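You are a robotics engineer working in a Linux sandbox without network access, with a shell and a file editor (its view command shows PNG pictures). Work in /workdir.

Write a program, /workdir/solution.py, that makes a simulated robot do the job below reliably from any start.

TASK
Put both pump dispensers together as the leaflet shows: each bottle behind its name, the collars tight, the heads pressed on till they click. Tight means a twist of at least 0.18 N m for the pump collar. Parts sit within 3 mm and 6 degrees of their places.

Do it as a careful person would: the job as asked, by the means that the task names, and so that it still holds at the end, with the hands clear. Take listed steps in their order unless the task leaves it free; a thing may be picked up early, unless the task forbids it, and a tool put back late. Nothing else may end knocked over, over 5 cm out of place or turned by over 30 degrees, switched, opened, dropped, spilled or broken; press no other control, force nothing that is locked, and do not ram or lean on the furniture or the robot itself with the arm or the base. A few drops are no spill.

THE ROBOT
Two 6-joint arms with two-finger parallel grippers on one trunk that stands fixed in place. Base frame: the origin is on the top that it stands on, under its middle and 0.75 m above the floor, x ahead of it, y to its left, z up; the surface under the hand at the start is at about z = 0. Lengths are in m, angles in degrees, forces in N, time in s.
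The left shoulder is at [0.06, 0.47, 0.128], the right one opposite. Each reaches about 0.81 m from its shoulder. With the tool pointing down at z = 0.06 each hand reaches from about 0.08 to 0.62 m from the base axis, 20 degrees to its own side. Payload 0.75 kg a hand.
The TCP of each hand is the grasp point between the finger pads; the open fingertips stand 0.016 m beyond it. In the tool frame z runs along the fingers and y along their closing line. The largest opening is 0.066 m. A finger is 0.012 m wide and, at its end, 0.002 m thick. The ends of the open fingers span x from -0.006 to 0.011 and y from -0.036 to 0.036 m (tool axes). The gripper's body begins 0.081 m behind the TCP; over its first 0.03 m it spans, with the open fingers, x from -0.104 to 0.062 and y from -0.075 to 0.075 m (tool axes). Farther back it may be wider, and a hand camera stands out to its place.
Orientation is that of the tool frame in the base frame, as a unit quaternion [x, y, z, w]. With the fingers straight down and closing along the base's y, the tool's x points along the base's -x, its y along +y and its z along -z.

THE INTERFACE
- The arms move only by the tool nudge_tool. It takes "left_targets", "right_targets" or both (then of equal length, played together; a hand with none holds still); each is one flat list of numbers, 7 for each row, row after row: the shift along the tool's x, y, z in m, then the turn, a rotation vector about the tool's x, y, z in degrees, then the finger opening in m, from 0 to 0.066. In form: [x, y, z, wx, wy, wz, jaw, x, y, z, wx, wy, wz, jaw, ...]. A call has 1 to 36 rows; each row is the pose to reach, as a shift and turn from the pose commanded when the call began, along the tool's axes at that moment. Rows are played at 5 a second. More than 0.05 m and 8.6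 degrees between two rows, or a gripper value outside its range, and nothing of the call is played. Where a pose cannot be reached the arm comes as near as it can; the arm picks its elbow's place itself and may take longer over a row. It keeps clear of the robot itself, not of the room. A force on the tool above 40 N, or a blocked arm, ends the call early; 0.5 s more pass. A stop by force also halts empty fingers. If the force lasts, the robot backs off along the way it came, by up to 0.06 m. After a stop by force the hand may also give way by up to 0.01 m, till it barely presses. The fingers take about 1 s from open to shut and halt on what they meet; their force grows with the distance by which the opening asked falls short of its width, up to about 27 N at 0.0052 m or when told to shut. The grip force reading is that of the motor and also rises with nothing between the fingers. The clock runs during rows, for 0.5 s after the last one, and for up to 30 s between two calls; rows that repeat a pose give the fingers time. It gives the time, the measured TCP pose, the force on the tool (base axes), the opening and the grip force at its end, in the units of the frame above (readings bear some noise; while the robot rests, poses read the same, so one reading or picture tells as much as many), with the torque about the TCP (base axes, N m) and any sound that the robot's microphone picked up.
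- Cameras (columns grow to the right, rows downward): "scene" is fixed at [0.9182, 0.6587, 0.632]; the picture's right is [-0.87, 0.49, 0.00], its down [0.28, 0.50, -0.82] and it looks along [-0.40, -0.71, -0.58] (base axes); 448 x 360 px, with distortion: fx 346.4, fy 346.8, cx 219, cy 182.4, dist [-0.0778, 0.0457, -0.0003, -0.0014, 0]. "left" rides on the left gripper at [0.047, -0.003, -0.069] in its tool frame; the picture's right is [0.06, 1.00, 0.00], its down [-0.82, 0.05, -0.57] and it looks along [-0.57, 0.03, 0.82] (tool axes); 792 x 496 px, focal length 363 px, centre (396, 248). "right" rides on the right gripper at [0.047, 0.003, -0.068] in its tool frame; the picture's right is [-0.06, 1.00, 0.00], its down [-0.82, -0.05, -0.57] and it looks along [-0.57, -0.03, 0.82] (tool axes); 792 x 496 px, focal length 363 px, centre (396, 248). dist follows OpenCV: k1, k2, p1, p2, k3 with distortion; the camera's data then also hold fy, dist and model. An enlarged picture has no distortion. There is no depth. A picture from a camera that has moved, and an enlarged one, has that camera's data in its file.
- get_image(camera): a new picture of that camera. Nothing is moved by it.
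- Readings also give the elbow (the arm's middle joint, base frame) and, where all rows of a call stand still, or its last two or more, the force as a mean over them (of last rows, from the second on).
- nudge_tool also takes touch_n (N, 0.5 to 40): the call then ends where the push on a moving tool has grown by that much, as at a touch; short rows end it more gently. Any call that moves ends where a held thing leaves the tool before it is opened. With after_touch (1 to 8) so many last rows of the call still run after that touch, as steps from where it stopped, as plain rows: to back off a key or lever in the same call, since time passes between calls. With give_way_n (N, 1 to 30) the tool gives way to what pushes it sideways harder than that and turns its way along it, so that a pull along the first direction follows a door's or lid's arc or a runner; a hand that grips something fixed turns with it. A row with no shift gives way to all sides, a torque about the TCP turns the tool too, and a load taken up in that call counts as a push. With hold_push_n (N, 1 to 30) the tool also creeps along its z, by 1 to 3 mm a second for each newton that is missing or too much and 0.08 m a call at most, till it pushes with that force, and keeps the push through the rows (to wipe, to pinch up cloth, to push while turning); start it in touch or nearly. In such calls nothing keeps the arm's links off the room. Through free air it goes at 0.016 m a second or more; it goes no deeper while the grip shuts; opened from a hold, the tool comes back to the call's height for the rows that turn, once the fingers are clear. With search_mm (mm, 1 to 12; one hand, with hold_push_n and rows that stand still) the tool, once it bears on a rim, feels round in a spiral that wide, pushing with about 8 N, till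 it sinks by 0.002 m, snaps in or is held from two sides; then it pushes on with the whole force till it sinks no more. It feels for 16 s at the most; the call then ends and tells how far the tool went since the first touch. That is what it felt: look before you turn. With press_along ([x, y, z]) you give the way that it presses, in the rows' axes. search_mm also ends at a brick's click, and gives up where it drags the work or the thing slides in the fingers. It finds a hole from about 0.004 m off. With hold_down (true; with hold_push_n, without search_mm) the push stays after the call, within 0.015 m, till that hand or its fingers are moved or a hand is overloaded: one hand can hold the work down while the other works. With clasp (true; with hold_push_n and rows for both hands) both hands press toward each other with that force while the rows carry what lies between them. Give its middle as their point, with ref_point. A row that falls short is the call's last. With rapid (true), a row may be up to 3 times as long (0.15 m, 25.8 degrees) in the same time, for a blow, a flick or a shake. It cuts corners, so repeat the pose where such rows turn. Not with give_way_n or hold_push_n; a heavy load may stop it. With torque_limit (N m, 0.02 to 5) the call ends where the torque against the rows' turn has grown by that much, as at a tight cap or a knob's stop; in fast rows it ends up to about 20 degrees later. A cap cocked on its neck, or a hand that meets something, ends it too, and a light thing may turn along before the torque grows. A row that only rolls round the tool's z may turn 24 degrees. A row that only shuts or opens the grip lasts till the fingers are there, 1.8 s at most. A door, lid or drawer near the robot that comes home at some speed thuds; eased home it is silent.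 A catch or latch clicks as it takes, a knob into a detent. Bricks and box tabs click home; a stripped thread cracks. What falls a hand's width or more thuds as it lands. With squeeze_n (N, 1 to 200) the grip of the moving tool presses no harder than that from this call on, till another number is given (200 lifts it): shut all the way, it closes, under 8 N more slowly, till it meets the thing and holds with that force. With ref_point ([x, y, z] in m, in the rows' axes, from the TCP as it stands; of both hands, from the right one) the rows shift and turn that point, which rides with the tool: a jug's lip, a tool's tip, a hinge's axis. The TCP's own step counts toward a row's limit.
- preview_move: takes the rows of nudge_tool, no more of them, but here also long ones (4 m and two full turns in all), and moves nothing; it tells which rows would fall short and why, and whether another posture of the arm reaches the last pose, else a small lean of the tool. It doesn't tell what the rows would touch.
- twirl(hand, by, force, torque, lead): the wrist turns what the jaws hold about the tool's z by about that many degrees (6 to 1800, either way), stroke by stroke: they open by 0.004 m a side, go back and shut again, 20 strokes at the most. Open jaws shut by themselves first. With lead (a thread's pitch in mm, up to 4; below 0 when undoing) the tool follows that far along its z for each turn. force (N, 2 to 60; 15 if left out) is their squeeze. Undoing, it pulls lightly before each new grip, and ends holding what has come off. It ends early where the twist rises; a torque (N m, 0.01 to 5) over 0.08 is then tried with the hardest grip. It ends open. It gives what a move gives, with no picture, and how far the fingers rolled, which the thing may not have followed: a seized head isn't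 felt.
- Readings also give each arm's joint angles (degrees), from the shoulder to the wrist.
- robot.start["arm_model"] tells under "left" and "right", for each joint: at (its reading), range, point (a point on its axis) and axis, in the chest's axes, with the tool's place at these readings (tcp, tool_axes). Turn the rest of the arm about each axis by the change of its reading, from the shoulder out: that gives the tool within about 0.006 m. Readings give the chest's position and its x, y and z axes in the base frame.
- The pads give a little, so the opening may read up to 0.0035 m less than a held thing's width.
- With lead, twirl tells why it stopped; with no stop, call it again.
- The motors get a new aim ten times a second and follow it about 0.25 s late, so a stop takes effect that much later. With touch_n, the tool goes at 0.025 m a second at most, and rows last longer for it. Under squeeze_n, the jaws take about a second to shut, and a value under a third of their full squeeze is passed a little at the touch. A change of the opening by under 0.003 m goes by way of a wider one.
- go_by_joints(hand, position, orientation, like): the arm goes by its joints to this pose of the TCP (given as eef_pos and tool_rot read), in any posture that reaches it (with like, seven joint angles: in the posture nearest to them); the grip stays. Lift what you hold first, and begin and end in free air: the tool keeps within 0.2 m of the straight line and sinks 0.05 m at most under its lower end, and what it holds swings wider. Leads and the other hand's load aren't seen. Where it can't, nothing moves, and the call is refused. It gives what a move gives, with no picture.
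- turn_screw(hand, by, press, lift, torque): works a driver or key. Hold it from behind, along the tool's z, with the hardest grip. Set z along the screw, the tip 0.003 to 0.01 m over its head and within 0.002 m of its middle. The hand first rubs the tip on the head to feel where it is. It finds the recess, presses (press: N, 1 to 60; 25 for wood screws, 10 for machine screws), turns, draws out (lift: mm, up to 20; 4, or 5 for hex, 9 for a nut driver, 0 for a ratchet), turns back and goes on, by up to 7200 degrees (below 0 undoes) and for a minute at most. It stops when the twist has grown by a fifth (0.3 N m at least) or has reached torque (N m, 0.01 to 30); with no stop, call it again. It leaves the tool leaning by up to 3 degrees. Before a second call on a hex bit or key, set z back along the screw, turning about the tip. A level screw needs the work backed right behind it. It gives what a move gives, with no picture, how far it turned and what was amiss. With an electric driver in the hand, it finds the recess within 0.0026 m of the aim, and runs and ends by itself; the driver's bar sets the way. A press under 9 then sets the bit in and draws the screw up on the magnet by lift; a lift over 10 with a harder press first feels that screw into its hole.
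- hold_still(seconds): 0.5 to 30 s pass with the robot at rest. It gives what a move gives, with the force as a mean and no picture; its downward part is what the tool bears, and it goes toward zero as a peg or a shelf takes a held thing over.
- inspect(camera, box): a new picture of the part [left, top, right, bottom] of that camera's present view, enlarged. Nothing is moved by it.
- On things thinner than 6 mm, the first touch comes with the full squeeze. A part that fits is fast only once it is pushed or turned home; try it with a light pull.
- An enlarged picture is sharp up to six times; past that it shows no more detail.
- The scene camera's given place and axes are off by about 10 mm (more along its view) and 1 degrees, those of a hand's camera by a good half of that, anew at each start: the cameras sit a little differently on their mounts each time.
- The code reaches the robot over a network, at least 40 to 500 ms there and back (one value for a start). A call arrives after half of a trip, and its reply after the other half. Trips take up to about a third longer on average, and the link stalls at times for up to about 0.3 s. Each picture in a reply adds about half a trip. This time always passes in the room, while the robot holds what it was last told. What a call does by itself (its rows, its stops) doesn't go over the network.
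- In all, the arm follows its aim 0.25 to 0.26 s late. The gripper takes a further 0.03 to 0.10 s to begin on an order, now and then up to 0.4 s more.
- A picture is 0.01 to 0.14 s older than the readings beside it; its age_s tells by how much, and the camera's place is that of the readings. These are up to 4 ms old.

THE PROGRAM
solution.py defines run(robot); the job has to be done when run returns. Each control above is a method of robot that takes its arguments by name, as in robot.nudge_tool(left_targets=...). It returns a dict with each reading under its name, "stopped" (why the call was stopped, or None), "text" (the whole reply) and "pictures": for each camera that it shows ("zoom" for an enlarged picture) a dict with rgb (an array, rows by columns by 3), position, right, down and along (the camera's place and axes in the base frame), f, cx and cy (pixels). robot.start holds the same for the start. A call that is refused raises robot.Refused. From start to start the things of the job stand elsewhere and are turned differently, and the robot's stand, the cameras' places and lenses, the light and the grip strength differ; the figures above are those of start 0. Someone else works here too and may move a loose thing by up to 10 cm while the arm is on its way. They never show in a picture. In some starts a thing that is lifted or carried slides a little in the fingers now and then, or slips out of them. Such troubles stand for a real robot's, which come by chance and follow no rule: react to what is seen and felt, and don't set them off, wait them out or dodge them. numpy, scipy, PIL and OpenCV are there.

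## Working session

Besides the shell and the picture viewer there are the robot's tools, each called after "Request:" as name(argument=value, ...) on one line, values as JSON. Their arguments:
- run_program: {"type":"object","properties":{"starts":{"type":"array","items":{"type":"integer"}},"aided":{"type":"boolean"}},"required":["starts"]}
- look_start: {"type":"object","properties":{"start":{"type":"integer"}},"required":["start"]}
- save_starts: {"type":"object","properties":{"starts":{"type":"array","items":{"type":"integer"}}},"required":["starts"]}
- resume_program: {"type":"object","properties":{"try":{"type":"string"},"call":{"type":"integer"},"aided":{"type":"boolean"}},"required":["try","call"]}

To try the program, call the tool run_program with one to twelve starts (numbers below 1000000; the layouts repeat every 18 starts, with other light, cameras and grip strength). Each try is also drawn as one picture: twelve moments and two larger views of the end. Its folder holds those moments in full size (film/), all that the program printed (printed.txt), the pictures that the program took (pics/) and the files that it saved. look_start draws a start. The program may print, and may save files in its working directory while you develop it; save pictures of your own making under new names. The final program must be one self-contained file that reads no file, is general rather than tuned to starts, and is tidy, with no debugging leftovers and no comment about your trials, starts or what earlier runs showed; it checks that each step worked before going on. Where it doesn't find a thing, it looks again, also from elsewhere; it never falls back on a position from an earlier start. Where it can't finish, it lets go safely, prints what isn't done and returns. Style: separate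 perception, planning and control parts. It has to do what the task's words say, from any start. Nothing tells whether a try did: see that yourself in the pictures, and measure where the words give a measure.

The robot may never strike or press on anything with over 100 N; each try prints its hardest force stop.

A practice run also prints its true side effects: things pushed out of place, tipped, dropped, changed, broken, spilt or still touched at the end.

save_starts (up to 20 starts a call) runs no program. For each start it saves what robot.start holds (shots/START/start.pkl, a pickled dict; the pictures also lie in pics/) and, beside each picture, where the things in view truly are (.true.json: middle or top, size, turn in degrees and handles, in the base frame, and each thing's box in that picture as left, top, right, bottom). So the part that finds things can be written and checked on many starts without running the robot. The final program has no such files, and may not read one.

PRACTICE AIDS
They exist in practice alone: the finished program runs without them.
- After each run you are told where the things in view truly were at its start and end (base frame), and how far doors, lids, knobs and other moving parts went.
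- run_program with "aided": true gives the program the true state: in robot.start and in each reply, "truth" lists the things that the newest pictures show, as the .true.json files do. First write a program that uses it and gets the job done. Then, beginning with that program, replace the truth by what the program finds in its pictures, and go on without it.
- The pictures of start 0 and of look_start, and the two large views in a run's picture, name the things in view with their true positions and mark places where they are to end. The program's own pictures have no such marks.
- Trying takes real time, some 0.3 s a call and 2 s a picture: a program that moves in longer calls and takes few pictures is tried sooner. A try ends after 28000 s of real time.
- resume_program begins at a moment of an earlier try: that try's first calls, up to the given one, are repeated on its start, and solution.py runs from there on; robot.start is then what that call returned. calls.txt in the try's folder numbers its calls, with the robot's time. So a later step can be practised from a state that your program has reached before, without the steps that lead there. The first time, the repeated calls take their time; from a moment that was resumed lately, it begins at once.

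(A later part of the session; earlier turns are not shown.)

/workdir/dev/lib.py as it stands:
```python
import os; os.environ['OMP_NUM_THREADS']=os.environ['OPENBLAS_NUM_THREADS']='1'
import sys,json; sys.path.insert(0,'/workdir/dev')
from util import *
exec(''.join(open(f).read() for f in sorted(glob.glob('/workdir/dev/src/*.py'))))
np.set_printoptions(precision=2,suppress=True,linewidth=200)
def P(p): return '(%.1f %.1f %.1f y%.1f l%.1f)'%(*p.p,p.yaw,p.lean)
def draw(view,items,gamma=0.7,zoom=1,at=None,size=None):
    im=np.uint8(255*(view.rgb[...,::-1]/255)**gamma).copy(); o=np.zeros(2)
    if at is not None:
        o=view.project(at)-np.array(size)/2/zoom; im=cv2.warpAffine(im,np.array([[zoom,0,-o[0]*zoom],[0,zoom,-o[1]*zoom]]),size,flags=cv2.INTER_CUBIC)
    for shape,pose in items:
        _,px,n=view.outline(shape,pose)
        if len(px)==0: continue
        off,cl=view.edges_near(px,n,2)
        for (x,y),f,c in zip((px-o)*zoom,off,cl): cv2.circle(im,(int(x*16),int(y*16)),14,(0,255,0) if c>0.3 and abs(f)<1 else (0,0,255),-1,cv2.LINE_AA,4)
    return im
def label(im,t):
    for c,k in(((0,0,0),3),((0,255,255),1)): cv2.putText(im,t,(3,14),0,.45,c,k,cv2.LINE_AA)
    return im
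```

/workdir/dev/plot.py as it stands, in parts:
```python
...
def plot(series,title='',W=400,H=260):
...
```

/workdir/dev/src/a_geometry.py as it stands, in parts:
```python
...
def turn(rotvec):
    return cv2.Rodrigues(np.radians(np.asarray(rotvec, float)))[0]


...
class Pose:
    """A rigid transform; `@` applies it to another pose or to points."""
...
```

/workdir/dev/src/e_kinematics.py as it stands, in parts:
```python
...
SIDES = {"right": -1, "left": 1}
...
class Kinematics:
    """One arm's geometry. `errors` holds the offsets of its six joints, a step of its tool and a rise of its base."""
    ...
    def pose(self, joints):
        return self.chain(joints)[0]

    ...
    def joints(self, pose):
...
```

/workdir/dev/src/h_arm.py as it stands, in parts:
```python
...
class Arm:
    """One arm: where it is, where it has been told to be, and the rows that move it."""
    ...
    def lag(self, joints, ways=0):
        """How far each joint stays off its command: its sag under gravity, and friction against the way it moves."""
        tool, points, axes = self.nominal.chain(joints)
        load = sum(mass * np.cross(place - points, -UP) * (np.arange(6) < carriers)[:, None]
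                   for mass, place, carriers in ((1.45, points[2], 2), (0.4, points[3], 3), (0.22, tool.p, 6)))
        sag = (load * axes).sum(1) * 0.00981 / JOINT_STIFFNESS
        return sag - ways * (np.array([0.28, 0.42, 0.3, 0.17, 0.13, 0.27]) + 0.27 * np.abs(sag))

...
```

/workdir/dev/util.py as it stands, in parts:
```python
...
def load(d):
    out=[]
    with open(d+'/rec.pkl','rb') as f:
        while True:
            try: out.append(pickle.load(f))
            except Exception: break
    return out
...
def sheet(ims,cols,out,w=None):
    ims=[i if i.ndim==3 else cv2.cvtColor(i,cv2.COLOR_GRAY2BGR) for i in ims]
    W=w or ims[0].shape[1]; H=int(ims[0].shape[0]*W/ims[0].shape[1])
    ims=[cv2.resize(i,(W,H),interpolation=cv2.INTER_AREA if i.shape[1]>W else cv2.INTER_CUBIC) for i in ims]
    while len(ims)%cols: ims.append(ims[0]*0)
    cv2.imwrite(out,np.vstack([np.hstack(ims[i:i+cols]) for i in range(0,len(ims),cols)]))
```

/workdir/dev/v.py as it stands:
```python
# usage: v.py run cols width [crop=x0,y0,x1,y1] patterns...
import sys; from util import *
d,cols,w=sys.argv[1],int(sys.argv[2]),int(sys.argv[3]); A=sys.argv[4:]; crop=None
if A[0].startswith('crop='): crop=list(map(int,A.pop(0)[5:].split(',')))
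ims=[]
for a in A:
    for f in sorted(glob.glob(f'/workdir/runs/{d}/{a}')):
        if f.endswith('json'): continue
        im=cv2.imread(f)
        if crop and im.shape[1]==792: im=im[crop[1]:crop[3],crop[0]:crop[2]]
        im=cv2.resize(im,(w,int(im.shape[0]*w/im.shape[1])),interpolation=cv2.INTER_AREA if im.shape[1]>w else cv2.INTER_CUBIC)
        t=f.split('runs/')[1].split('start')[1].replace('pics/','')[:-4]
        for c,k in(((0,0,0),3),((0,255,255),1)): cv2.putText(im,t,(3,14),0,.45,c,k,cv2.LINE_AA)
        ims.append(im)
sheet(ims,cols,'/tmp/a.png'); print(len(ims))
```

Request:
run_program(starts=[0,9], aided=true)

```text
start 0: the program ran to its end; ended at 552 s after 379 calls; force stops 0; side effects: none; picture: runs/014_start0/film.png
truly, at the start (base frame, m): dispenser holder middle [0.451, 0.005, 0.019], turned 75.0 degrees; soap bottle middle [0.45, -0.352, 0.06], turned 92.0 degrees; neck seal middle [0.437, -0.252, 0.013], turned -88.0 degrees; pump barrel middle [0.535, -0.349, 0.062], turned -88.0 degrees; valve ball middle [0.507, -0.25, 0.027], turned -88.0 degrees; pump spring middle [0.582, -0.247, 0.021], turned -88.0 degrees; pump piston middle [0.605, -0.347, 0.03], turned -88.0 degrees; hand rub bottle middle [0.415, 0.294, 0.06], turned 96.0 degrees; neck seal middle [0.416, 0.194, 0.013], turned -84.0 degrees; pump barrel middle [0.499, 0.304, 0.062], turned -84.0 degrees; valve ball middle [0.485, 0.202, 0.027], turned -84.0 degrees; pump spring middle [0.56, 0.21, 0.021], turned -84.0 degrees; pump piston middle [0.569, 0.312, 0.03], turned -84.0 degrees; pump collar middle [0.664, -0.245, 0.022], turned -88.0 degrees; pump head middle [0.679, -0.344, 0.019], turned 92.0 degrees; pump collar middle [0.641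, 0.219, 0.022], turned -84.0 degrees
truly, at the end (base frame, m): dispenser holder middle [0.451, 0.005, 0.019], turned 75.0 degrees; soap bottle middle [0.448, -0.35, 0.06], turned 93.0 degrees; neck seal middle [0.437, -0.252, 0.013], turned -88.0 degrees; pump barrel middle [0.535, -0.349, 0.062], turned -88.0 degrees; valve ball middle [0.507, -0.25, 0.027], turned -88.0 degrees; pump spring middle [0.582, -0.247, 0.021], turned -88.0 degrees; pump piston middle [0.605, -0.347, 0.03], turned -88.0 degrees; hand rub bottle middle [0.463, 0.049, 0.064], turned 75.0 degrees; pump piston middle [0.464, 0.048, 0.139], turned -41.0 degrees; pump collar middle [0.664, -0.245, 0.022], turned -88.0 degrees; pump head middle [0.679, -0.344, 0.019], turned 92.0 degrees; pump collar middle [0.463, 0.049, 0.12], turned -13.0 degrees; pump head middle [0.48, 0.039, 0.161], turned 68.0 degrees; hand rub pump board middle [0.524, 0.256, 0.042], turned 96.0 degrees; soap pump board middle [0.554, -0.298, 0.042], turned 92.0 degrees; napkin middle [0.383, -0.464, 0.02], its own corners [[0.359, -0.443, 0.001], [0.495, -0.436, 0.02], [0.465, -0.482, 0.064], [0.242, -0.484, 0.006]], 21% lying open

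start 9: the program ran to its end; ended at 996 s after 702 calls; force stops 0; side effects: none; picture: runs/014_start9/film.png
truly, at the start (base frame, m): dispenser holder middle [0.427, -0.011, 0.019], turned 64.0 degrees; soap bottle middle [0.458, -0.34, 0.06], turned 94.0 degrees; neck seal middle [0.442, -0.24, 0.013], turned -86.0 degrees; pump barrel middle [0.543, -0.334, 0.062], turned -86.0 degrees; valve ball middle [0.512, -0.236, 0.027], turned -86.0 degrees; pump spring middle [0.586, -0.231, 0.021], turned -86.0 degrees; pump piston middle [0.613, -0.33, 0.03], turned -86.0 degrees; hand rub bottle middle [0.443, 0.291, 0.06], turned 99.0 degrees; neck seal middle [0.45, 0.191, 0.013], turned -81.0 degrees; pump barrel middle [0.527, 0.305, 0.062], turned -80.0 degrees; valve ball middle [0.519, 0.202, 0.027], turned -81.0 degrees; pump spring middle [0.593, 0.215, 0.021], turned -81.0 degrees; pump piston middle [0.596, 0.317, 0.03], turned -81.0 degrees; pump collar middle [0.668, -0.226, 0.022], turned -86.0 degrees; pump head middle [0.686, -0.325, 0.019], turned 94.0 degrees; pump collar middle [0.674, 0.228, 0.022], turned -81.0 degrees
truly, at the end (base frame, m): dispenser holder middle [0.428, -0.012, 0.019], turned 64.0 degrees; soap bottle middle [0.409, -0.053, 0.064], turned 154.0 degrees; pump piston middle [0.41, -0.054, 0.139], turned -63.0 degrees; hand rub bottle middle [0.448, 0.03, 0.064], turned 65.0 degrees; pump barrel middle [0.667, 0.018, 0.01], turned -90.0 degrees; pump collar middle [0.409, -0.053, 0.12], turned 43.0 degrees; pump head middle [0.427, -0.062, 0.161], turned 69.0 degrees; pump collar middle [0.309, 0.198, 0.014], turned -142.0 degrees; pump head middle [0.462, 0.023, 0.115], turned 66.0 degrees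; hand rub pump board middle [0.555, 0.259, 0.042], turned 100.0 degrees; soap pump board middle [0.56, -0.283, 0.042], turned 94.0 degrees; napkin middle [0.383, -0.464, 0.02], its own corners [[0.359, -0.443, 0.001], [0.495, -0.436, 0.02], [0.465, -0.482, 0.064], [0.242, -0.484, 0.006]], 21% lying open; checked towel middle [0.346, 0.5, 0.023], its own corners [[0.341, 0.494, 0.001], [0.275, 0.428, 0.006], [0.381, 0.494, 0.03], [0.477, 0.477, 0.001]], 20% lying open; dispenser leaflet middle [0.189, -0.07, 0.133], turned 93.0 degrees
```

```bash
cd /workdir; grep -E "DONE|TROU|>>|wide" runs/014_start0/log.txt | cut -c1-160; echo;  grep -E "DONE|TROU|>>|wide" runs/014_start9/log.txt | cut -c1-160; echo; sed -n '/TAKE left collar/,$p' runs/014_start0/log.txt | grep -vE "spot|held|stack|seat |settle" | sed 's/TRUE//g; s/  */ /g' | cut -c1-210
```

```text
  59    90 TROUBLE the right arm does not reach that far
  81   118 DONE bottle [c 468.0 48.9 z9.8 y-12.8 l0.1] sc 0.82 n 157 TRUE(463 49 z12..116 y-15 l0) bottle TRUE(463 49 z12..116 y-15 l0)
 100   141 DONE seal [c 466.9 49.8 z109.9 y-14.5 l1.3] sc 0.81 n 199 TRUE(462 49 z110..120 y-185 l0) bottle TRUE(463 49 z12..116 y-15 l0)
 122   170 DONE barrel [c 465.7 50.8 z22.1 y-14.6 l1.6] sc 0.82 n 184 TRUE(462 50 z22..129 y-195 l0) bottle TRUE(463 49 z12..116 y-15 l0)
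 143   195 DONE ball [c 464.9 50.2 z75.3 y-14.5 l0.0] sc 0.00 n 0 TRUE(507 -250 z21..33 y-178 l0) bottle TRUE(462 49 z12..116 y-15 l0)
 166   223 DONE spring [c 465.3 49.9 z96.1 y-14.3 l0.2] sc 0.34 n 55 TRUE(463 48 z91..117 y-210 l3) bottle TRUE(463 49 z12..116 y-15 l0)
 188   251 DONE piston [c 467.3 47.7 z114.8 y-14.5 l1.9] sc 0.60 n 152 TRUE(462 49 z116..161 y-128 l3) bottle TRUE(463 49 z12..116 y-15 l0)
 327   478 DONE collar [c 468.0 50.1 z105.1 y-14.6 l0.7] sc 0.52 n 164 TRUE(463 50 z106..134 y-104 l0) bottle TRUE(463 50 z12..116 y-16 l0)
 356   516    >> ['heard: snap'] None
 377   547 DONE head [c 469.2 45.7 z152.5 y-14.1 l2.9] sc 0.34 n 211 TRUE(480 39 z146..176 y-22 l8) bottle TRUE(463 49 z12..116 y-15 l0)

  73   109 DONE bottle [c 402.5 -54.4 z12.8 y-26.1 l1.5] sc 0.64 n 147 TRUE(408 -53 z12..116 y64 l0) bottle TRUE(408 -53 z12..116 y64 l0)
 101   142 DONE seal [c 402.8 -52.8 z110.7 y-25.8 l1.5] sc 0.61 n 199 TRUE(408 -52 z110..120 y-156 l0) bottle TRUE(408 -53 z12..116 y64 l0)
 129   179 DONE barrel [c 402.6 -51.7 z22.7 y-25.3 l0.2] sc 0.76 n 182 TRUE(408 -51 z22..129 y-149 l0) bottle TRUE(408 -52 z12..116 y64 l0)
 150   205 DONE ball [c 400.6 -53.8 z76.4 y-25.4 l0.0] sc 0.00 n 0 TRUE(407 -52 z78..92 y-163 l6) bottle TRUE(408 -52 z12..116 y64 l0)
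 173   234 DONE spring [c 402.9 -50.3 z98.5 y-25.4 l1.1] sc 0.49 n 48 TRUE(408 -51 z91..117 y-155 l3) bottle TRUE(408 -52 z12..116 y64 l0)
 196   263 DONE piston [c 399.5 -53.2 z120.8 y-25.4 l1.7] sc 0.57 n 171 TRUE(406 -51 z116..161 y-157 l3) bottle TRUE(407 -52 z12..116 y64 l0)
 322   473 DONE collar [c 401.3 -53.5 z106.0 y-25.6 l0.6] sc 0.58 n 153 TRUE(407 -53 z106..134 y-49 l0) bottle TRUE(407 -53 z12..116 y63 l0)
 356   514    >> ['heard: snap'] None
 372   536 DONE head [c 405.3 -52.7 z152.5 y-25.4 l5.3] sc 0.79 n 218 TRUE(426 -58 z148..175 y-25 l5) bottle TRUE(408 -52 z12..116 y64 l0)
 398   569 DONE bottle [c 442.2 30.3 z11.5 y-25.3 l1.0] sc 0.74 n 223 TRUE(447 30 z12..116 y-26 l0) bottle TRUE(447 30 z12..116 y-26 l0)
 416   592 DONE seal [c 442.1 30.3 z110.5 y-25.4 l1.3] sc 0.79 n 199 TRUE(447 30 z110..120 y-184 l0) bottle TRUE(447 30 z12..116 y-26 l0)
 444   628    >> ['heard: thud'] None
 446   630 DONE barrel [c 429.4 21.7 z22.5 y-25.7 l1.1] sc 0.10 n 26 TRUE(408 -52 z22..129 y-151 l0) bottle TRUE(447 30 z12..116 y-26 l0)
 465   654    >> ['heard: thud'] None
 467   656 DONE ball [c 440.1 31.1 z76.6 y-25.2 l0.0] sc 0.00 n 0 - bottle TRUE(447 30 z12..116 y-26 l0)
 485   680    >> ['heard: thud'] None
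 487   681 DONE spring [c 441.0 28.3 z93.6 y-25.2 l1.1] sc 0.31 n 35 TRUE(457 19 z16..41 y-206 l0) bottle TRUE(447 30 z12..116 y-26 l0)
 506   707    >> ['heard: thud'] None
 508   709 DONE piston [c 441.3 28.7 z114.0 y-25.4 l1.9] sc 0.04 n 148 TRUE(445 30 z16..60 y-125 l0) bottle TRUE(447 30 z12..116 y-26 l0)
 540   748    >> ['heard: thud'] None
 613   876    >> ['heard: thud'] None
 649   936 DONE collar [c 435.3 40.5 z97.2 y-25.4 l1.6] sc 0.21 n 140 TRUE(409 -53 z106..134 y-47 l0) bottle TRUE(447 30 z12..116 y-26 l0)
 700   991 DONE head [c 443.7 33.6 z149.2 y-25.6 l0.4] sc 0.10 n 202 TRUE(462 23 z99..131 y-24 l11) bottle TRUE(448 30 z12..116 y-25 l0)

 188 251 TAKE left collar [-23.5 44.45 61.72 1.01 47.25 2.2 ] tilt 28
 195 261 gap 40.5 12.3 [-0.38 -0.27 1.15 0.1 0.05 0.06]
 199 267 host barrel [c 466.0 49.9 z22.2 y-14.5 l1.5] chg [-0.46 0.29 0.34] sc 0.58 n 123 (462 49 z22..129 y-196 l0)
 201 269 host barrel [c 465.5 50.1 z21.8 y-14.5 l2.0] chg [-0.12 0.13 0.1 ] sc 0.66 n 143 (462 49 z22..129 y-196 l0)
 203 270 host barrel [c 464.9 50.4 z22.2 y-14.6 l2.4] chg [-0.33 0.22 -0.29] sc 0.52 n 104 (462 49 z22..129 y-196 l0)
 212 280 down 32 [-0.37 1.15 -2.96 0.12 -0.17 0.06] [ 7.5 -8.2 1.6]
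 213 281 down 28 [-0.71 0.39 -0.23 0.01 0.12 0.13] [ 8. -9.3 1.8]
 214 283 down 24 [-0.92 0.21 -0.46 0.03 0.3 0.19] [ 1.3 -1.4 0.9]
 215 284 down 20 [-0.66 0.24 1.2 0.05 -0.02 -0.23] [ 1.4 -0.2 2.2]
 216 285 down 16 [-0.37 0.95 -1.04 0.2 -0.01 -0.04] [ 5.4 -5.2 1.2]
 217 286 down 12 [-0.99 -0.03 -1.89 -0.03 0.33 0.12] [ 1.6 -1.5 2.5]
 218 288 down 8 [-1.26 0.88 -1.97 0.16 0.23 0.02] [-0.5 0.2 3.6]
 219 289 down 4 [-2.83 2.02 -5.67 0.7 0.74 0.06] [-0.8 2.6 7.5]
 220 289 placed collar (464 48 z114..143 y-196 l1) piston (463 47 z117..161 y-128 l3) head (642 320 z8..30 y6 l0) holder (451 5 z0..38 y-15 l0) bottle (464 49 z12..117 y-15 l1)
 225 295 open collar (464 49 z114..142 y-196 l0) piston (463 49 z116..161 y-128 l2) head (642 320 z8..30 y6 l0) holder (451 5 z0..38 y-15 l0) bottle (464 49 z12..116 y-15 l0)
 228 300 turn 33 [ 0.05 -0.2 0.32 0.47 0.28 0.12] lag [-0.22 1.62 0.71 0.02 -0.27 -0.22] F [ 7.6 -10.4 3.4] T [0.09 0.05 0.19] gap 40.2
 229 302 turn 11 [ 0.21 -0.25 0.26 0.2 0.41 -0.16] lag [-0.36 1.7 0.45 0.42 0.07 -0.56] F [ 8.6 -10.2 1.7] T [0.03 0.04 0.12] gap 40.2
 230 304 turn -11 [-0.72 -0.65 0.6 0.04 0.19 -0.14] lag [-0.23 0.42 0.78 0.34 0.16 -0.38] F [-9.2 7.3 -0.1] T [-0.04 -0.11 0.18] gap 40.2
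 231 306 turn -33 [-1. -1. 0.69 0.16 0.24 -0.36] lag [-0.18 0.28 1.11 0.35 -0.21 -0.5 ] F [-9. 9. -0.5] T [-0.05 -0.06 0.15] gap 40.1
 232 308 turn -55 [-1.52 -1.61 0.98 0.13 0.08 -0.32] lag [-0.05 0.47 0.91 0.25 -0.04 -0.37] F [-8.1 7.7 -1.1] T [0.05 0.02 0.14] gap 40.1
 233 308 stroke0 collar (462 49 z113..142 y55 l1) piston (461 49 z117..162 y-129 l3) head (642 320 z8..30 y6 l0) holder (451 5 z0..38 y-15 l0) bottle (463 49 z12..117 y-16 l1)
 238 320 turn 33 [-1.38 -0.84 -0.15 -0.14 0.19 -0.01] lag [-0.2 2.28 -0.61 0.3 0.9 -0.06] F [ 7.6 -10.8 3.6] T [0.29 0.05 0.16] gap 39.3
 239 322 turn 11 [-1.13 -1.32 -0.02 0.17 0.32 -0.18] lag [-0.16 1.8 0.21 0.3 0.28 -0.35] F [ 8.3 -9.6 2.7] T [ 0.26 -0.03 0.08] gap 39.2
 240 323 turn -11 [-1.23 -1.42 0.31 0.05 0.26 -0.31] lag [-0.17 0.31 0.93 0.42 0.05 -0.5 ] F [-8.1 7.8 -0.2] T [-0.03 -0.19 0.1 ] gap 39.2
 241 325 turn -33 [-1.94 -1.11 0.33 0.03 0.16 -0.26] lag [-0.11 0.62 0.42 0.38 0.32 -0.44] F [-9.5 8.6 0.8] T [-0.03 -0.14 0.16] gap 39.2
 242 327 turn -55 [-2.3 -1.12 0.42 0.18 0.19 -0.11] lag [-0.04 0.76 0.28 0.25 0.24 -0.23] F [ 4.1 -3.6 4.3] T [0.24 0.14 0.05] gap 39.3
 243 327 stroke1 collar (463 49 z112..140 y-55 l0) piston (462 49 z116..161 y-130 l3) head (642 320 z8..30 y6 l0) holder (451 5 z0..38 y-15 l0) bottle (463 49 z12..116 y-16 l0)
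 249 336 open collar (463 49 z112..140 y-54 l0) piston (462 49 z116..161 y-129 l3) head (642 320 z8..30 y6 l0) holder (451 5 z0..38 y-15 l0) bottle (463 49 z12..116 y-16 l0)
 252 342 turn 33 [-1.2 -0.16 -1.48 0.38 0.15 -0.17] lag [-0.14 2.06 -0.46 -0.01 0.62 -0.24] F [ 7.8 -10.5 3.1] T [0.24 0.03 0.12] gap 40.4
 253 344 turn 11 [-0.78 -0.6 -1.18 0.53 0.4 -0.14] lag [-0.16 1.57 0.44 0.11 -0.05 -0.33] F [ 8.1 -10.4 2.9] T [0.09 0.08 0.12] gap 40.4
 254 346 turn -11 [-1.43 -0.52 -1.1 0.31 0.07 0.05] lag [-0.06 0.49 0.39 -0.07 0.42 -0. ] F [-8. 7.6 0.3] T [-0.09 -0.11 0.16] gap 40.4
 255 347 turn -33 [-1.45 -0.44 -0.92 0.57 0.2 -0.33] lag [-0.07 0.25 0.95 -0.02 -0.22 -0.34] F [-8.5 6.8 0.4] T [-0.05 -0.03 0.15] gap 40.4
 256 349 turn -55 [-1.95 -1.07 -0.67 0.46 0.04 -0.26] lag [ 0.04 0.54 0.55 -0.05 0.1 -0.29] F [-11.7 9.2 0.2] T [-0.05 -0.01 0.13] gap 40.4
 257 349 stroke2 collar (463 49 z111..139 y-164 l0) piston (462 49 z116..161 y-129 l3) head (642 320 z8..30 y6 l0) holder (451 5 z0..38 y-15 l0) bottle (463 49 z12..116 y-15 l0)
 262 361 turn 33 [-1.02 -0.82 -0.87 0.4 0.01 -0.07] lag [-0.05 1.94 -0.16 -0.19 0.48 -0.06] F [ 7.3 -11.4 3.1] T [0.25 0.04 0.13] gap 40.1
 263 363 turn 11 [-0.88 -0.81 -0.47 0.4 0.16 0.1 ] lag [-0.08 1.77 0.17 -0.11 0.25 0.05] F [ 8.8 -10.3 3.3] T [ 0.18 -0.04 0.12] gap 40.1
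 264 365 turn -11 [-2.48 0.07 -0.89 0.47 0.26 -0.17] lag [-0.06 0.55 0.37 0.02 0.1 -0.21] F [-3.4 1.5 1.3] T [-0.1 0.09 0.1 ] gap 40.0
 265 367 turn -33 [-1.67 -1.23 -0.19 0.36 0.17 -0.14] lag [-0.01 0.34 0.88 0.05 -0.04 -0.12] F [-9.7 8.2 0.4] T [-0.08 -0.08 0.15] gap 40.0
 266 369 turn -55 [-2.02 -1.41 0.05 0.2 -0.06 -0.07] lag [ 0.04 0.88 0.02 0.06 0.59 -0.23] F [-11.1 9. -0.1] T [ 0. -0.12 0.13] gap 40.0
 267 369 stroke3 collar (463 49 z110..138 y87 l0) piston (462 49 z116..161 y-130 l3) head (642 320 z8..30 y6 l0) holder (451 5 z0..38 y-15 l0) bottle (463 49 z12..116 y-16 l0)
 272 381 turn 33 [-0.62 -0.35 -0.94 0.48 0.23 -0.17] lag [-0.17 1.78 0.16 0.01 0.17 -0.36] F [ 7.7 -10.8 3.3] T [0.17 0.04 0.14] gap 39.5
 273 383 turn 11 [-0.84 0.16 -1.11 0.33 0.49 -0.24] lag [-0.31 1.82 0.03 0.39 0.23 -0.57] F [ 7.3 -8.5 2.2] T [0.11 0.08 0.16] gap 39.5
 274 384 turn -11 [-2.38 -0.73 -0.62 0.27 0.12 -0.09] lag [-0.01 0.61 0.26 0.02 0.4 -0.1 ] F [-6.5 6.7 1.1] T [0.05 0.02 0.04] gap 39.3
 275 386 turn -33 [-1.66 -0.84 0.04 0.4 0.21 -0.22] lag [-0.05 0.34 0.93 0.07 -0.17 -0.22] F [-9.8 8.5 0.2] T [-0.07 -0.16 0.16] gap 39.3
 276 388 turn -55 [-2.04 -0.82 0.07 0.36 0.13 -0.05] lag [-0.01 0.69 0.38 0.06 0.16 -0.13] F [-10.4 9.6 0.2] T [-0.07 -0.13 0.16] gap 39.3
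 277 388 stroke4 collar (463 49 z109..138 y-25 l0) piston (462 49 z116..161 y-130 l3) head (642 320 z8..30 y6 l0) holder (451 5 z0..38 y-15 l0) bottle (463 49 z12..116 y-16 l0)
 282 400 turn 33 [-0.89 -1.01 -0.33 0.16 0.02 -0.13] lag [-0.12 2.06 -0.28 -0. 0.68 -0.15] F [ 8.2 -11.5 2.8] T [0.16 0. 0.15] gap 40.3
 283 402 turn 11 [-2. -0.87 -0.45 0.38 0.1 -0.18] lag [-0. 2.02 -0.27 -0.08 0.52 -0.14] F [ 8.3 -9.9 2.9] T [0.22 0.02 0.12] gap 40.3
 284 404 turn -11 [-1.42 -0.79 -0.1 0.44 0.1 -0.19] lag [-0.04 0.33 0.88 -0.08 -0.05 -0.2 ] F [-9. 8. -1.1] T [ 0.02 -0.03 0.15] gap 40.3
 285 406 turn -33 [-1.42 -0.67 0.07 0.07 0.07 -0.09] lag [-0.13 0.68 0.27 0.25 0.48 -0.31] F [-0.7 0.5 3.9] T [0.15 0.16 0.04] gap 40.3
 286 408 turn -55 [-1.44 -1.07 0.28 0.2 0.27 -0.05] lag [-0.11 0.45 0.83 0.28 -0.07 -0.14] F [ 2.1 -2.3 4. ] T [0.2 0.23 0.11] gap 40.3
 287 408 stroke5 collar (463 49 z108..137 y-134 l0) piston (462 49 z116..161 y-130 l3) head (642 320 z8..30 y6 l0) holder (451 5 z0..38 y-15 l0) bottle (463 49 z12..116 y-16 l0)
 294 422 turn 33 [-1.06 -0.6 -0.48 0.19 0.03 -0.22] lag [-0.13 2.17 -0.5 0.01 0.78 -0.25] F [ 7.8 -10.5 3. ] T [0.26 0.09 0.14] gap 40.0
 295 424 turn 11 [-1.63 -0.86 -0.29 0.36 0.04 0.09] lag [ 0.01 1.99 -0.2 -0.21 0.51 0.16] F [ 9. -10.3 1.9] T [0.21 0.05 0.15] gap 40.0
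 296 426 turn -11 [-1.22 -1.27 0.19 0.34 0.18 -0.1 ] lag [-0.05 0.22 1.1 0.02 -0.15 -0.11] F [-9. 8.4 -0.7] T [ 0.01 -0.14 0.13] gap 40.0
 297 428 turn -33 [-1.96 -0.9 -0.05 0.14 -0.08 0. ] lag [-0.01 0.83 -0.02 0.06 0.72 -0.14] F [-9.7 9.4 0.5] T [-0.03 -0.05 0.15] gap 40.0
 298 430 turn -55 [-2. -1.13 0.23 0.26 0.04 -0.03] lag [ 0.01 0.79 0.22 0.08 0.37 -0.15] F [-6.8 5.8 0.5] T [0.06 0.09 0.11] gap 40.0
 299 430 stroke6 collar (463 49 z108..136 y-243 l0) piston (462 49 z116..161 y-130 l3) head (642 320 z8..30 y6 l0) holder (451 5 z0..38 y-15 l0) bottle (463 49 z12..116 y-16 l0)
 307 445 turn 33 [-0.95 0.58 -1.9 0.61 0.49 -0.2 ] lag [-0.26 1.79 0.02 0.17 0.07 -0.52] F [ 7.9 -10.8 3.7] T [0.07 0.01 0.13] gap 39.4
 308 447 turn 11 [ 0.2 -0.32 -1.43 0.38 0.19 0.04] lag [-0.22 1.67 0.17 -0. 0.37 -0.16] F [ 2.4 -1.9 0.1] T [-0.09 -0.09 0.08] gap 39.4
 309 449 turn -11 [-1.19 -0.33 -1.18 0.33 0.1 -0.1 ] lag [-0.11 0.43 0.47 0. 0.33 -0.21] F [-10.4 8.9 0.4] T [-0.04 -0.07 0.11] gap 39.3
 310 451 turn -33 [-1.49 -0.28 -0.99 0.5 0.12 -0.01] lag [-0.04 0.46 0.55 -0.1 0.14 -0.06] F [-9.7 9.3 -0.6] T [-0.01 -0.02 0.1 ] gap 39.2
 311 453 turn -55 [-1.74 -0.31 -0.69 0.46 0.05 -0.23] lag [-0.03 0.68 0.29 -0.03 0.21 -0.36] F [-6.5 5.7 2.4] T [0.01 0.2 0.1 ] gap 39.2
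 312 453 stroke7 collar (463 48 z107..135 y6 l1) piston (462 48 z116..161 y-129 l3) head (642 320 z8..30 y6 l0) holder (451 5 z0..38 y-15 l0) bottle (463 49 z12..117 y-16 l1)
 319 467 turn 33 [-1.84 -0.41 0.02 0.18 -0.1 0.08] lag [-0.02 2.39 -0.81 -0.2 0.88 0.21] F [ 6.5 -9.6 2.1] T [0.16 0.04 0.1 ] gap 40.3
 320 469 turn 11 [-1.86 -0.55 0.32 0.51 0.25 -0.02] lag [-0.03 1.88 0.17 -0.09 0.01 -0.05] F [ 8. -10.4 2.1] T [0.13 0.03 0.13] gap 40.3
 321 470 turn -11 [-1.65 -0.16 0.27 0.09 0.16 -0.02] lag [-0.16 0.67 0.3 0.22 0.39 -0.2 ] F [-9.1 8. -0.3] T [-0.03 -0.07 0.13] gap 40.3
 322 472 turn -33 [-1.87 0.18 0.28 0.18 0.12 -0.01] lag [-0.14 0.83 0.07 0.18 0.43 -0.23] F [-9.9 8.2 0.6] T [-0.04 -0.04 0.13] gap 40.3
 323 474 turn -55 [-1.83 -1.22 0.89 0.21 0.12 0.03] lag [-0.03 0.68 0.53 0.16 0.16 -0.05] F [-11.7 9.9 0.1] T [-0.03 -0.06 0.14] gap 40.3
 324 474 stroke8 collar (463 49 z106..134 y-104 l0) piston (462 48 z116..161 y-129 l3) head (642 320 z8..30 y6 l0) holder (451 5 z0..38 y-15 l0) bottle (463 49 z12..116 y-16 l0)
 327 478 DONE collar [c 468.0 50.1 z105.1 y-14.6 l0.7] sc 0.52 n 164 (463 50 z106..134 y-104 l0) bottle (463 50 z12..116 y-16 l0)
 328 478 TAKE left head [-15.22 38.57 72.04 1.01 48.82 2.2 ] tilt 22
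 339 494 gap 23.9 13.6 [-0.88 0.75 -1.95 0.24 -0.94 0.16]
 343 500 host piston [c 467.6 48.5 z114.8 y-14.4 l1.7] chg [0.65 1.14 0.04] sc 0.32 n 212 (462 50 z116..161 y-128 l3)
 345 502 host piston [c 468.1 48.4 z115.2 y-14.4 l1.6] chg [ 0.51 -0.01 -0.05] sc 0.25 n 136 (462 50 z116..161 y-128 l3)
 347 504 down 8 [ 0.06 0.66 -0.93 0.17 0.03 0.15] [ 9.8 -11.4 3.9]
 348 504 collar (463 50 z106..134 y-104 l0) piston (462 50 z116..161 y-128 l3) head (478 43 z159..182 y-15 l0) holder (451 5 z0..38 y-15 l0) bottle (463 50 z12..116 y-16 l0)
 349 506 down 4 [-0.36 0.89 -4.13 0.38 0.24 0.17] [ 6.3 -8.4 3.3]
 350 507 down 0 [-2.3 2.4 -6.16 0.79 0.78 0.23] [ 3.8 -5.6 8.1]
 351 507 collar (463 50 z106..134 y-104 l0) piston (464 48 z116..162 y-129 l8) head (480 42 z156..180 y-15 l1) holder (451 5 z0..38 y-15 l0) bottle (463 50 z12..116 y-16 l0)
 352 509 down -4 [-2.36 4.07 -8.49 1.16 1. -0.07] [ 5. -5.5 11.3]
 353 511 down -8 [ -2.85 3.89 -11.99 1.2 1.2 0.21] [-2.8 0.5 8. ]
 354 511 collar (463 50 z106..134 y-104 l0) piston (464 48 z115..162 y-129 l11) head (480 40 z154..177 y-15 l1) holder (451 5 z0..38 y-15 l0) bottle (463 50 z12..116 y-16 l0)
 355 513 down -12 [ -3.73 5.08 -15.36 1.82 1.55 0.31] [ 3.9 -5. 12.6]
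 356 516 >> ['heard: snap'] None
 356 516 down -16 [ -4.12 4.64 -16.41 1.78 1.86 0.22] [ 1.3 -1.5 11.2]
 357 516 collar (463 50 z106..134 y-104 l0) piston (464 48 z114..162 y-129 l11) head (481 40 z148..174 y-16 l4) holder (451 5 z0..38 y-15 l0) bottle (463 49 z12..116 y-16 l0)
 358 518 down -20 [ -4.85 4.94 -18.92 2.19 2.03 0.11] [-1.5 1.2 11.6]
 359 521 down -24 [ -5.63 4.86 -22.43 2.18 2.43 0.2 ] [ 1.8 -2.1 14.6]
 360 521 collar (463 50 z106..134 y-104 l0) piston (464 48 z114..161 y-129 l12) head (482 40 z143..175 y-17 l10) holder (451 5 z0..38 y-15 l0) bottle (463 50 z12..116 y-16 l0)
 361 524 down -28 [ -6.46 5.69 -25.13 2.8 2.52 -0.04] [ 2.9 -4.3 16.4]
 362 526 down -32 [ -6.55 4.59 -23.02 2.27 2.67 0.09] [ 3.7 -3.8 15.6]
 363 526 collar (463 50 z106..134 y-103 l0) piston (465 48 z114..161 y-132 l13) head (482 39 z140..175 y-22 l14) holder (451 5 z0..38 y-15 l0) bottle (463 50 z12..116 y-16 l0)
 364 530 down -36 [ -6.34 4.79 -21.62 2.35 2.13 0.06] [ 3.4 -2.9 13.8]
 365 533 down -40 [ -5.56 4.04 -13.64 1.52 1.89 0.28] [ 5.1 -4.5 13.6]
 366 533 collar (463 50 z106..134 y-103 l0) piston (464 48 z115..161 y-132 l11) head (481 39 z142..176 y-23 l12) holder (451 5 z0..38 y-15 l0) bottle (463 50 z12..116 y-16 l0)
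 367 535 down -44 [ -5.66 4.1 -17.64 1.88 1.78 0.15] [ 5.8 -4.7 14.3]
 368 538 down -48 [ -6. 4.35 -21.57 1.98 2.3 0.33] [-3.5 4.9 12.1]
 369 538 collar (463 49 z106..134 y-103 l0) piston (464 48 z115..161 y-132 l11) head (482 39 z142..176 y-23 l11) holder (451 5 z0..38 y-15 l0) bottle (463 49 z12..116 y-15 l0)
 370 541 down -52 [ -6.7 5.27 -25.37 2.53 2.49 0.2 ] [-1.6 3.1 15.4]
 371 544 down -56 [ -6.74 5.29 -29.3 2.61 2.87 0.33] [ 2.7 -3.1 19.9]
 372 544 collar (464 49 z106..134 y-103 l0) piston (465 47 z115..161 y-132 l10) head (482 38 z143..176 y-23 l10) holder (451 5 z0..38 y-15 l0) bottle (464 49 z12..116 y-15 l0)
 373 544 pressed collar (464 49 z106..134 y-103 l0) piston (465 47 z115..161 y-132 l10) head (482 38 z143..176 y-23 l10) holder (451 5 z0..38 y-15 l0) bottle (464 49 z12..116 y-15 l0)
 377 547 DONE head [c 469.2 45.7 z152.5 y-14.1 l2.9] sc 0.34 n 211 (480 39 z146..176 y-22 l8) bottle (463 49 z12..116 y-15 l0)
 378 547 end collar (463 49 z106..134 y-103 l0) piston (464 48 z116..162 y-131 l8) head (480 39 z146..176 y-22 l8) holder (451 5 z0..38 y-15 l0) bottle (463 49 z12..116 y-15 l0)
 380 551 cpu 32.896450936
```

```bash
cd /workdir; ls -l --time-style=full-iso runs/014_start*/{solution.py,log.txt,film.png} solution.py | awk '{print $7,$9}'; sed -n '/TAKE right head/,/DONE head/p' runs/014_start9/log.txt | grep -vE "spot|stack|seat |settle" | sed 's/TRUE//g; s/  */ /g; s/collar ([^)]*)//; s/holder.*//' | cut -c1-170 | head -24; sed -n '/TAKE left barrel/,/DONE barrel/p' runs/014_start9/log.txt | sed 's/TRUE//g; s/  */ /g' | cut -c1-190; grep -B5 "TROUBLE" runs/014_start0/log.txt | cut -c1-150; cd dev; python3 v.py '014_start9' 4 400 'z0[23]*'
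```

```text
00:00:00.000000000 runs/014_start0/film.png
00:13:23.016868219 runs/014_start0/log.txt
23:50:24.869806236 runs/014_start0/solution.py
00:00:00.000000000 runs/014_start9/film.png
00:29:13.201594197 runs/014_start9/log.txt
23:50:24.996265970 runs/014_start9/solution.py
23:49:37.286069612 solution.py
 323 473 TAKE right head [13.16 45.64 58.56 0.53 52.64 2.64] tilt 22
 332 487 gap 23.8 14.7 [-3.36 -1.49 -3.37 0.06 0.19 -0.12]
 334 488 held head grip at [ 6.67 0.04 14.65] chg [-0.95 0.04 -0.11 0.75 -3.81 -0.4 ] sc 0.41 n 168 [c 664.8 -325.5 z31.9 y3.9 l3.8] (687 -325 z36..58 y3 l0)
 336 493 held head grip at [ 6.78 0.11 14.65] chg [ 0.11 0.07 -0. 0.64 0.41 0.03] sc 0.39 n 170 [c 397.1 -51.0 z187.1 y-25.5 l0.8] (419 -57 z186..211 y-26 l3)
 336 493 host piston [c 399.9 -54.6 z120.2 y-25.6 l2.1] chg [ 0.95 -0.21 -0.12] sc 0.39 n 192 (407 -53 z117..161 y-157 l1)
 338 495 held head grip at [ 6.74 0.16 14.6 ] chg [-0.04 0.05 -0.04 0.33 -0.04 0.03] sc 0.43 n 169 [c 399.8 -52.9 z167.8 y-25.6 l0.4] (421 -59 z166..192 y-26 l3)
 338 495 host piston [c 400.3 -54.3 z120.3 y-25.6 l2.2] chg [ 0.17 -0.02 -0.09] sc 0.25 n 126 (407 -53 z117..161 y-157 l1)
 348 506 down 8 [ 0.03 -1.66 -0.53 -0.19 -0.15 -0.44] [ 8.5 13.5 3.3]
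 349 506  piston (407 -53 z117..161 y-157 l1) head (421 -58 z163..188 y-25 l4) 
 350 508 down 4 [ 0.06 -1.2 -0.13 -0.18 -0.1 -0.55] [ 9.1 11.9 3.1]
 351 509 down 0 [ 0.41 -0.78 -1.96 -0.34 -0.04 -0.49] [3.5 4.6 0.8]
 352 509  piston (406 -53 z116..161 y-158 l2) head (420 -60 z156..182 y-25 l4) 
 353 510 down -4 [-2.1 -1.91 -2.77 -0.56 0.64 -0.13] [ 4.9 6. 10.3]
 354 512 down -8 [-1.28 -1.29 -6.55 -0.77 0.64 -0.07] [2.6 4.2 8.2]
 355 512  piston (407 -52 z116..161 y-158 l1) head (422 -59 z153..179 y-25 l4) 
 356 514 >> ['heard: snap'] None
 356 514 down -12 [-1.39 -1.52 -7.03 -0.85 0.68 -0.04] [-3.4 -5.3 5.4]
 357 515 down -16 [ -2.15 -2.01 -10.48 -1.12 1. -0.14] [-0.2 0.9 10.6]
 358 515  piston (408 -52 z116..161 y-158 l2) head (423 -59 z149..175 y-25 l4) 
 359 518 down -20 [ -2.79 -2.44 -14.26 -1.49 1.3 0.01] [ 3.2 4.4 14.3]
 360 520 down -24 [ -3.18 -2.72 -18.02 -1.91 1.68 -0.18] [ 3.1 3.8 17. ]
 361 520  piston (409 -52 z116..160 y-158 l3) head (424 -58 z149..174 y-25 l4) 
 362 522 down -28 [ -3.37 -2.5 -21.82 -2.19 1.9 0.11] [-3.5 -5.2 14. ]
 363 525 down -32 [ -4.28 -3.01 -25.72 -2.42 2.27 -0.09] [-2.4 -2.2 18.7]
 416 592 TAKE left barrel [-19.93 11.02 100.64 1.02 39.18 -2.01] tilt 28
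 418 596 spot barrel [c 522.6 305.0 z8.3 y9.8 l0.4] sc 0.66 n 204 moved [ 0.27 -0.29 0.27] (527 305 z8..115 y-171 l0)
 420 598 spot barrel [c 522.8 304.9 z8.4 y9.8 l0.4] sc 0.63 n 199 moved [ 0.16 -0.21 0.17] (527 305 z8..115 y-171 l0)
 422 600 settle True 2 [-0.05 -0.47 -0.89 0.17 -0.19 0.16]
 424 603 gap 31.0 14.7 [-0.14 -0.3 -1.18 0.35 -0.21 0.06]
 426 606 held barrel grip at [ 3.71 -0.08 13.76] chg [ 0.13 -0.08 -0.27 0.42 -1.16 -0.96] sc 0.62 n 178 [c 523.0 305.0 z95.9 y10.4 l0.9] (528 306 z95..203 y-171 l1)
 428 610 held barrel grip at [ 3.99 -0.03 13.29] chg [ 0.29 0.05 -0.47 -0.4 0.03 0.88] sc 0.75 n 178 [c 441.9 29.8 z135.0 y-16.3 l1.0] (446 30 z135..243 y-197 l1)
 428 610 stack (412.6 -17.9 3.4 y-25.5 l0.5) sc 0.17 n 7 (427 -11 z0..38 y-26 l0)
 428 610 host seal [c 431.6 22.9 z113.5 y-25.5 l1.3] chg [0. 0. 0.] sc 0.00 n 0 (447 30 z110..120 y-184 l0)
 428 610 seat [431.69 22.81 25.59]
 430 612 held barrel grip at [ 3.97 -0.06 13.31] chg [-0.03 -0.03 0.02 -0.02 0.07 0.05] sc 0.73 n 178 [c 432.9 22.9 z123.0 y-15.5 l0.2] (437 23 z123..231 y-196 l1)
 430 612 stack (412.2 -17.6 3.3 y-25.6 l0.5) sc 0.03 n 59 (427 -11 z0..38 y-26 l0)
 430 612 host seal [c 431.1 23.5 z113.3 y-25.6 l1.3] chg [-0.09 0.24 -0.01] sc 0.03 n 38 (447 30 z110..120 y-184 l0)
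 430 612 seat [431.12 23.43 25.42]
 432 614 held barrel grip at [ 3.63 -0.02 14.15] chg [-0.33 0.04 0.83 0.04 4.39 -0.2 ] sc 0.26 n 178 [c 433.3 22.1 z110.3 y-15.2 l0.8] (438 23 z119..227 y-206 l1)
 432 614 stack (413.1 -17.4 3.5 y-25.7 l0.6) sc 0.02 n 31 (427 -11 z0..38 y-26 l0)
 432 614 host seal [c 432.7 23.8 z113.5 y-25.7 l1.4] chg [0.31 0.07 0.01] sc 0.02 n 42 (446 30 z110..120 y-184 l0)
 432 614 seat [432.76 23.67 25.57]
 441 625 settle False 8 [-1.68 1.63 -2.37 0.39 0.1 0.01]
 442 626 down 45 [ -6.78 4.87 -11.81 1.51 1.44 -0.18] [ 5.2 -4.5 9.5]
 443 626 held barrel grip at [ 3.57 -0.01 13.51] chg [-0.07 0.01 -0.63 -0.71 -2.16 1.62] sc 0.17 n 164 [c 440.3 19.9 z83.1 y-16.6 l4.5] (438 21 z119..228 y-208 l3)
 444 628 >> ['heard: thud'] None
 446 630 DONE barrel [c 429.4 21.7 z22.5 y-25.7 l1.1] sc 0.10 n 26 (408 -52 z22..129 y-151 l0) bottle (447 30 z12..116 y-26 l0)
  51    81 spot bottle [c 448.4 -348.6 z8.5 y1.5 l0.3] sc 0.67 n 220 moved [ 0.33 -0.    0.46] TRUE(450 -352 z8..112 y2 l0)
  53    83 spot bottle [c 448.6 -349.1 z8.1 y1.4 l0.3] sc 0.72 n 307 moved [ 0.06 -0.57 -0.41] TRUE(450 -352 z8..112 y2 l0)
  55    86 settle True 2 [-0.41 -0.48  0.26 -0.12  0.5   0.06]
  57    88 gap 31.6 12.6 [-0.97 -0.73  0.1  -0.21  0.66 -0.02]
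  59    90   held bottle grip at [ 3.65 -0.04 12.16] chg [-0.37 -0.04 -0.31 -0.09 -0.25 -0.19] sc 0.72 n 254 [c 446.5 -348.3 z31.7 y2.0 l0.4] TRUE(448
  59    90 TROUBLE the right arm does not reach that far
6
```

View /tmp/a.png

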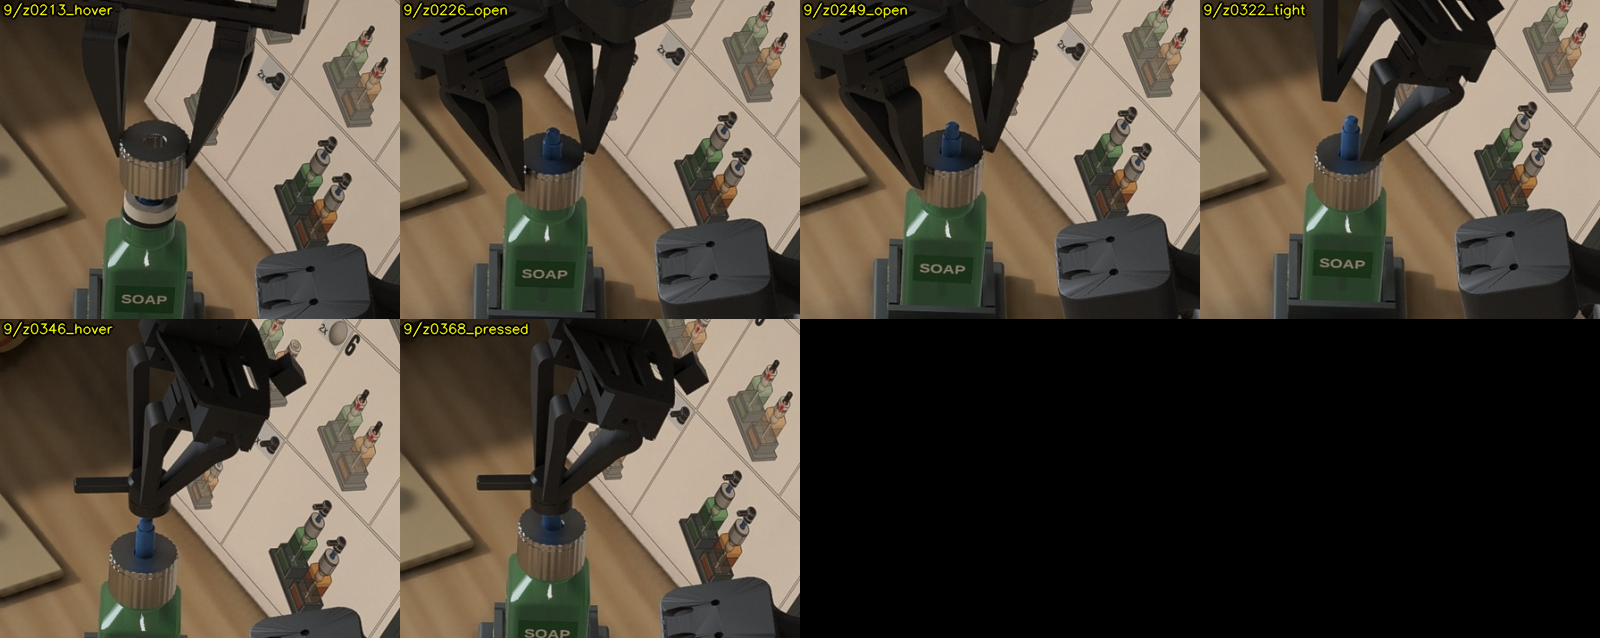

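```bash
cd /workdir/dev
cat > lagdata.py <<'E'
from lib import *; from plot import plot
class _R: pass
def calls(run):
    cmd={}; out=[]; prev={}
    for n,tag,name,kw,r in load(run):
        for h in SIDES:
            K=Kinematics(h)
            if name=='go_by_joints' and kw['hand']==h: cmd[h]=Pose(np.array(kw['position'])*1000,Rotation.from_quat(kw['orientation']).as_matrix())
            if 'clock' not in r: continue
            o=_R(); o.start=r; a=Arm(o,h)
            if name=='nudge_tool' and h+'_targets' in kw:
                rows=np.reshape(kw[h+'_targets'],(-1,7)); P=[cmd[h]]+[cmd[h]@Pose(x[:3]*1000,turn(x[3:6])) for x in rows]; cmd[h]=P[-1]
                if 'commanded pose is now' in r['text']: cmd[h]=K.pose(a.joints)
                else: out.append(dict(n=n,h=h,a=a,tag=tag,aims=np.array([K.joints(p) for p in P]),q=a.joints,q0=prev[h],r=r,run=run))
            prev[h]=a.joints
    return out
E
cat > /tmp/t.py <<'E'
import sys; sys.path.insert(0,'/workdir/dev')
from lagdata import *
ims=[]
for d,h,rng in (('014_start9','right',(0,212)),('014_start0','left',(0,211))):
    C=[c for c in calls('/workdir/runs/'+d) if c['h']==h and (rng[0]<c['n']<rng[1] or 323<c['n']<347)]
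    for j in range(6):
        S=[]
        for s in(1,-1):
            c2=[c for c in C if s*(c['q'][j]-c['q0'][j])>.1 and len(c['aims'])==3]
            S.append(([c['n'] for c in c2],[(c['q']-c['aims'][-1]-c['a'].lag(c['q'],s))[j] for c in c2]))
        ims.append(plot([s for s in S if len(s[0])] or [([0],[0])],'q%d'%(j+1),W=270,H=200))
    if d[-1]=='9':
        for c in C:
            if 326<c['n']<346: print(c['n'],len(c['aims'])-1,'daim',c['aims'][-1]-c['aims'][0],'dq',c['q']-c['q0'],'off',c['q']-c['aims'][-1]-c['a'].lag(c['q']))
        print(c['a'].lag(c['q']),c['a'].lag(c['q'],-1)-c['a'].lag(c['q']))
sheet(ims,6,'/tmp/a.png')
E
python3 /tmp/t.py; grep -h "settle" ../runs/014*/log.txt | awk '{print $4,$5}' | sort | uniq -c | tr '\n' ';'
```

```text
327 2 daim [-0.22  0.42 -0.78  0.1   0.34  0.14] dq [ 0.02  0.25 -0.03 -0.01  0.08  0.  ] off [ 0.01 -0.7  -0.    0.06  0.05 -0.07]
328 2 daim [ 0.01 -1.68 -0.   -0.36  0.05 -0.07] dq [-0.02 -0.07 -0.59 -0.2   0.69 -0.01] off [-0.02  0.92 -0.59  0.21  0.7  -0.01]
329 2 daim [-0.02  1.93 -0.59  0.21  0.7  -0.01] dq [ 0.01  0.19 -0.09  0.1  -0.2  -0.01] off [ 0.01 -0.83 -0.09  0.1  -0.2  -0.01]
330 4 daim [ 0.01 -0.83 -0.09  0.1  -0.2  -0.01] dq [ 0.    0.1  -0.63 -0.    0.38  0.  ] off [ 0.    0.1  -0.63 -0.    0.38  0.  ]
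332 4 daim [ 0.03 -2.08 -3.35  0.05  3.84 -0.07] dq [-0.01 -1.5  -2.15 -0.01  3.74 -0.02] off [-0.01  0.69  0.62 -0.05 -0.15  0.08]
334 19 daim [ 43.61  -7.63 -13.43 -17.12  38.81  70.31] dq [ 43.58  -8.6  -15.18 -16.92  39.44  69.61] off [-0.04 -0.12 -1.09  0.06  0.65 -0.62]
336 3 daim [-0.62 -3.69  8.45 -0.04 -6.3   1.51] dq [-0.36 -2.25  7.8   0.2  -6.02  1.38] off [ 0.21  1.34 -1.75  0.3   0.92 -0.76]
338 2 daim [ 0.22  1.34 -1.8  -0.01  1.31 -0.72] dq [ 0.02 -0.08 -0.53 -0.01  0.75  0.02] off [ 0.01 -0.07 -0.49  0.3   0.37 -0.02]
339 2 daim [ 0.01  1.   -0.49 -0.15  0.11 -0.03] dq [-0.01  0.78 -0.54 -0.01  0.17 -0.  ] off [-0.01 -0.3  -0.54  0.44  0.42  0.01]
340 2 daim [-0.01 -1.28 -0.54 -0.12  0.77 -0.37] dq [-0.02 -0.23 -0.45 -0.29  0.47 -0.3 ] off [-0.02  0.75 -0.45  0.27  0.11  0.08]
341 2 daim [-0.02 -1.22  2.66  0.74 -2.22  0.88] dq [ 0.02 -0.75  1.68  0.61 -1.39  0.29] off [ 0.02  1.23 -1.42  0.14  0.94 -0.51]
342 2 daim [ 0.02  1.23 -1.42 -0.45  0.94 -0.51] dq [-0.04 -0.04  0.2  -0.21 -0.45 -0.02] off [-0.04 -0.04  0.2   0.37 -0.45 -0.02]
343 2 daim [-0.04 -0.04  0.2   0.09  0.02 -0.02] dq [-0.01 -0.03  0.01 -0.    0.53  0.01] off [-0.01 -0.03  0.01  0.28  0.06  0.01]
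344 2 daim [-0.01 -0.03  0.01  0.28 -0.32  0.01] dq [ 0.01  0.01 -0.29  0.01  0.11 -0.01] off [ 0.01  0.01 -0.29  0.01  0.5  -0.01]
345 2 daim [ 0.01  1.01 -0.29 -0.29  0.5  -0.01] dq [ 0.    0.35 -0.08  0.01 -0.    0.01] off [ 0.   -0.66 -0.08  0.31 -0.    0.01]
[ 0.    1.35  0.47  0.09  0.09 -0.  ] [0.28 0.79 0.43 0.19 0.15 0.27]
      3 False 8;      5 True 0;      8 True 1;     16 True 2;      8 True 3;      2 True 4;      2 True 5;      1 True 7;      1 True 8;
```

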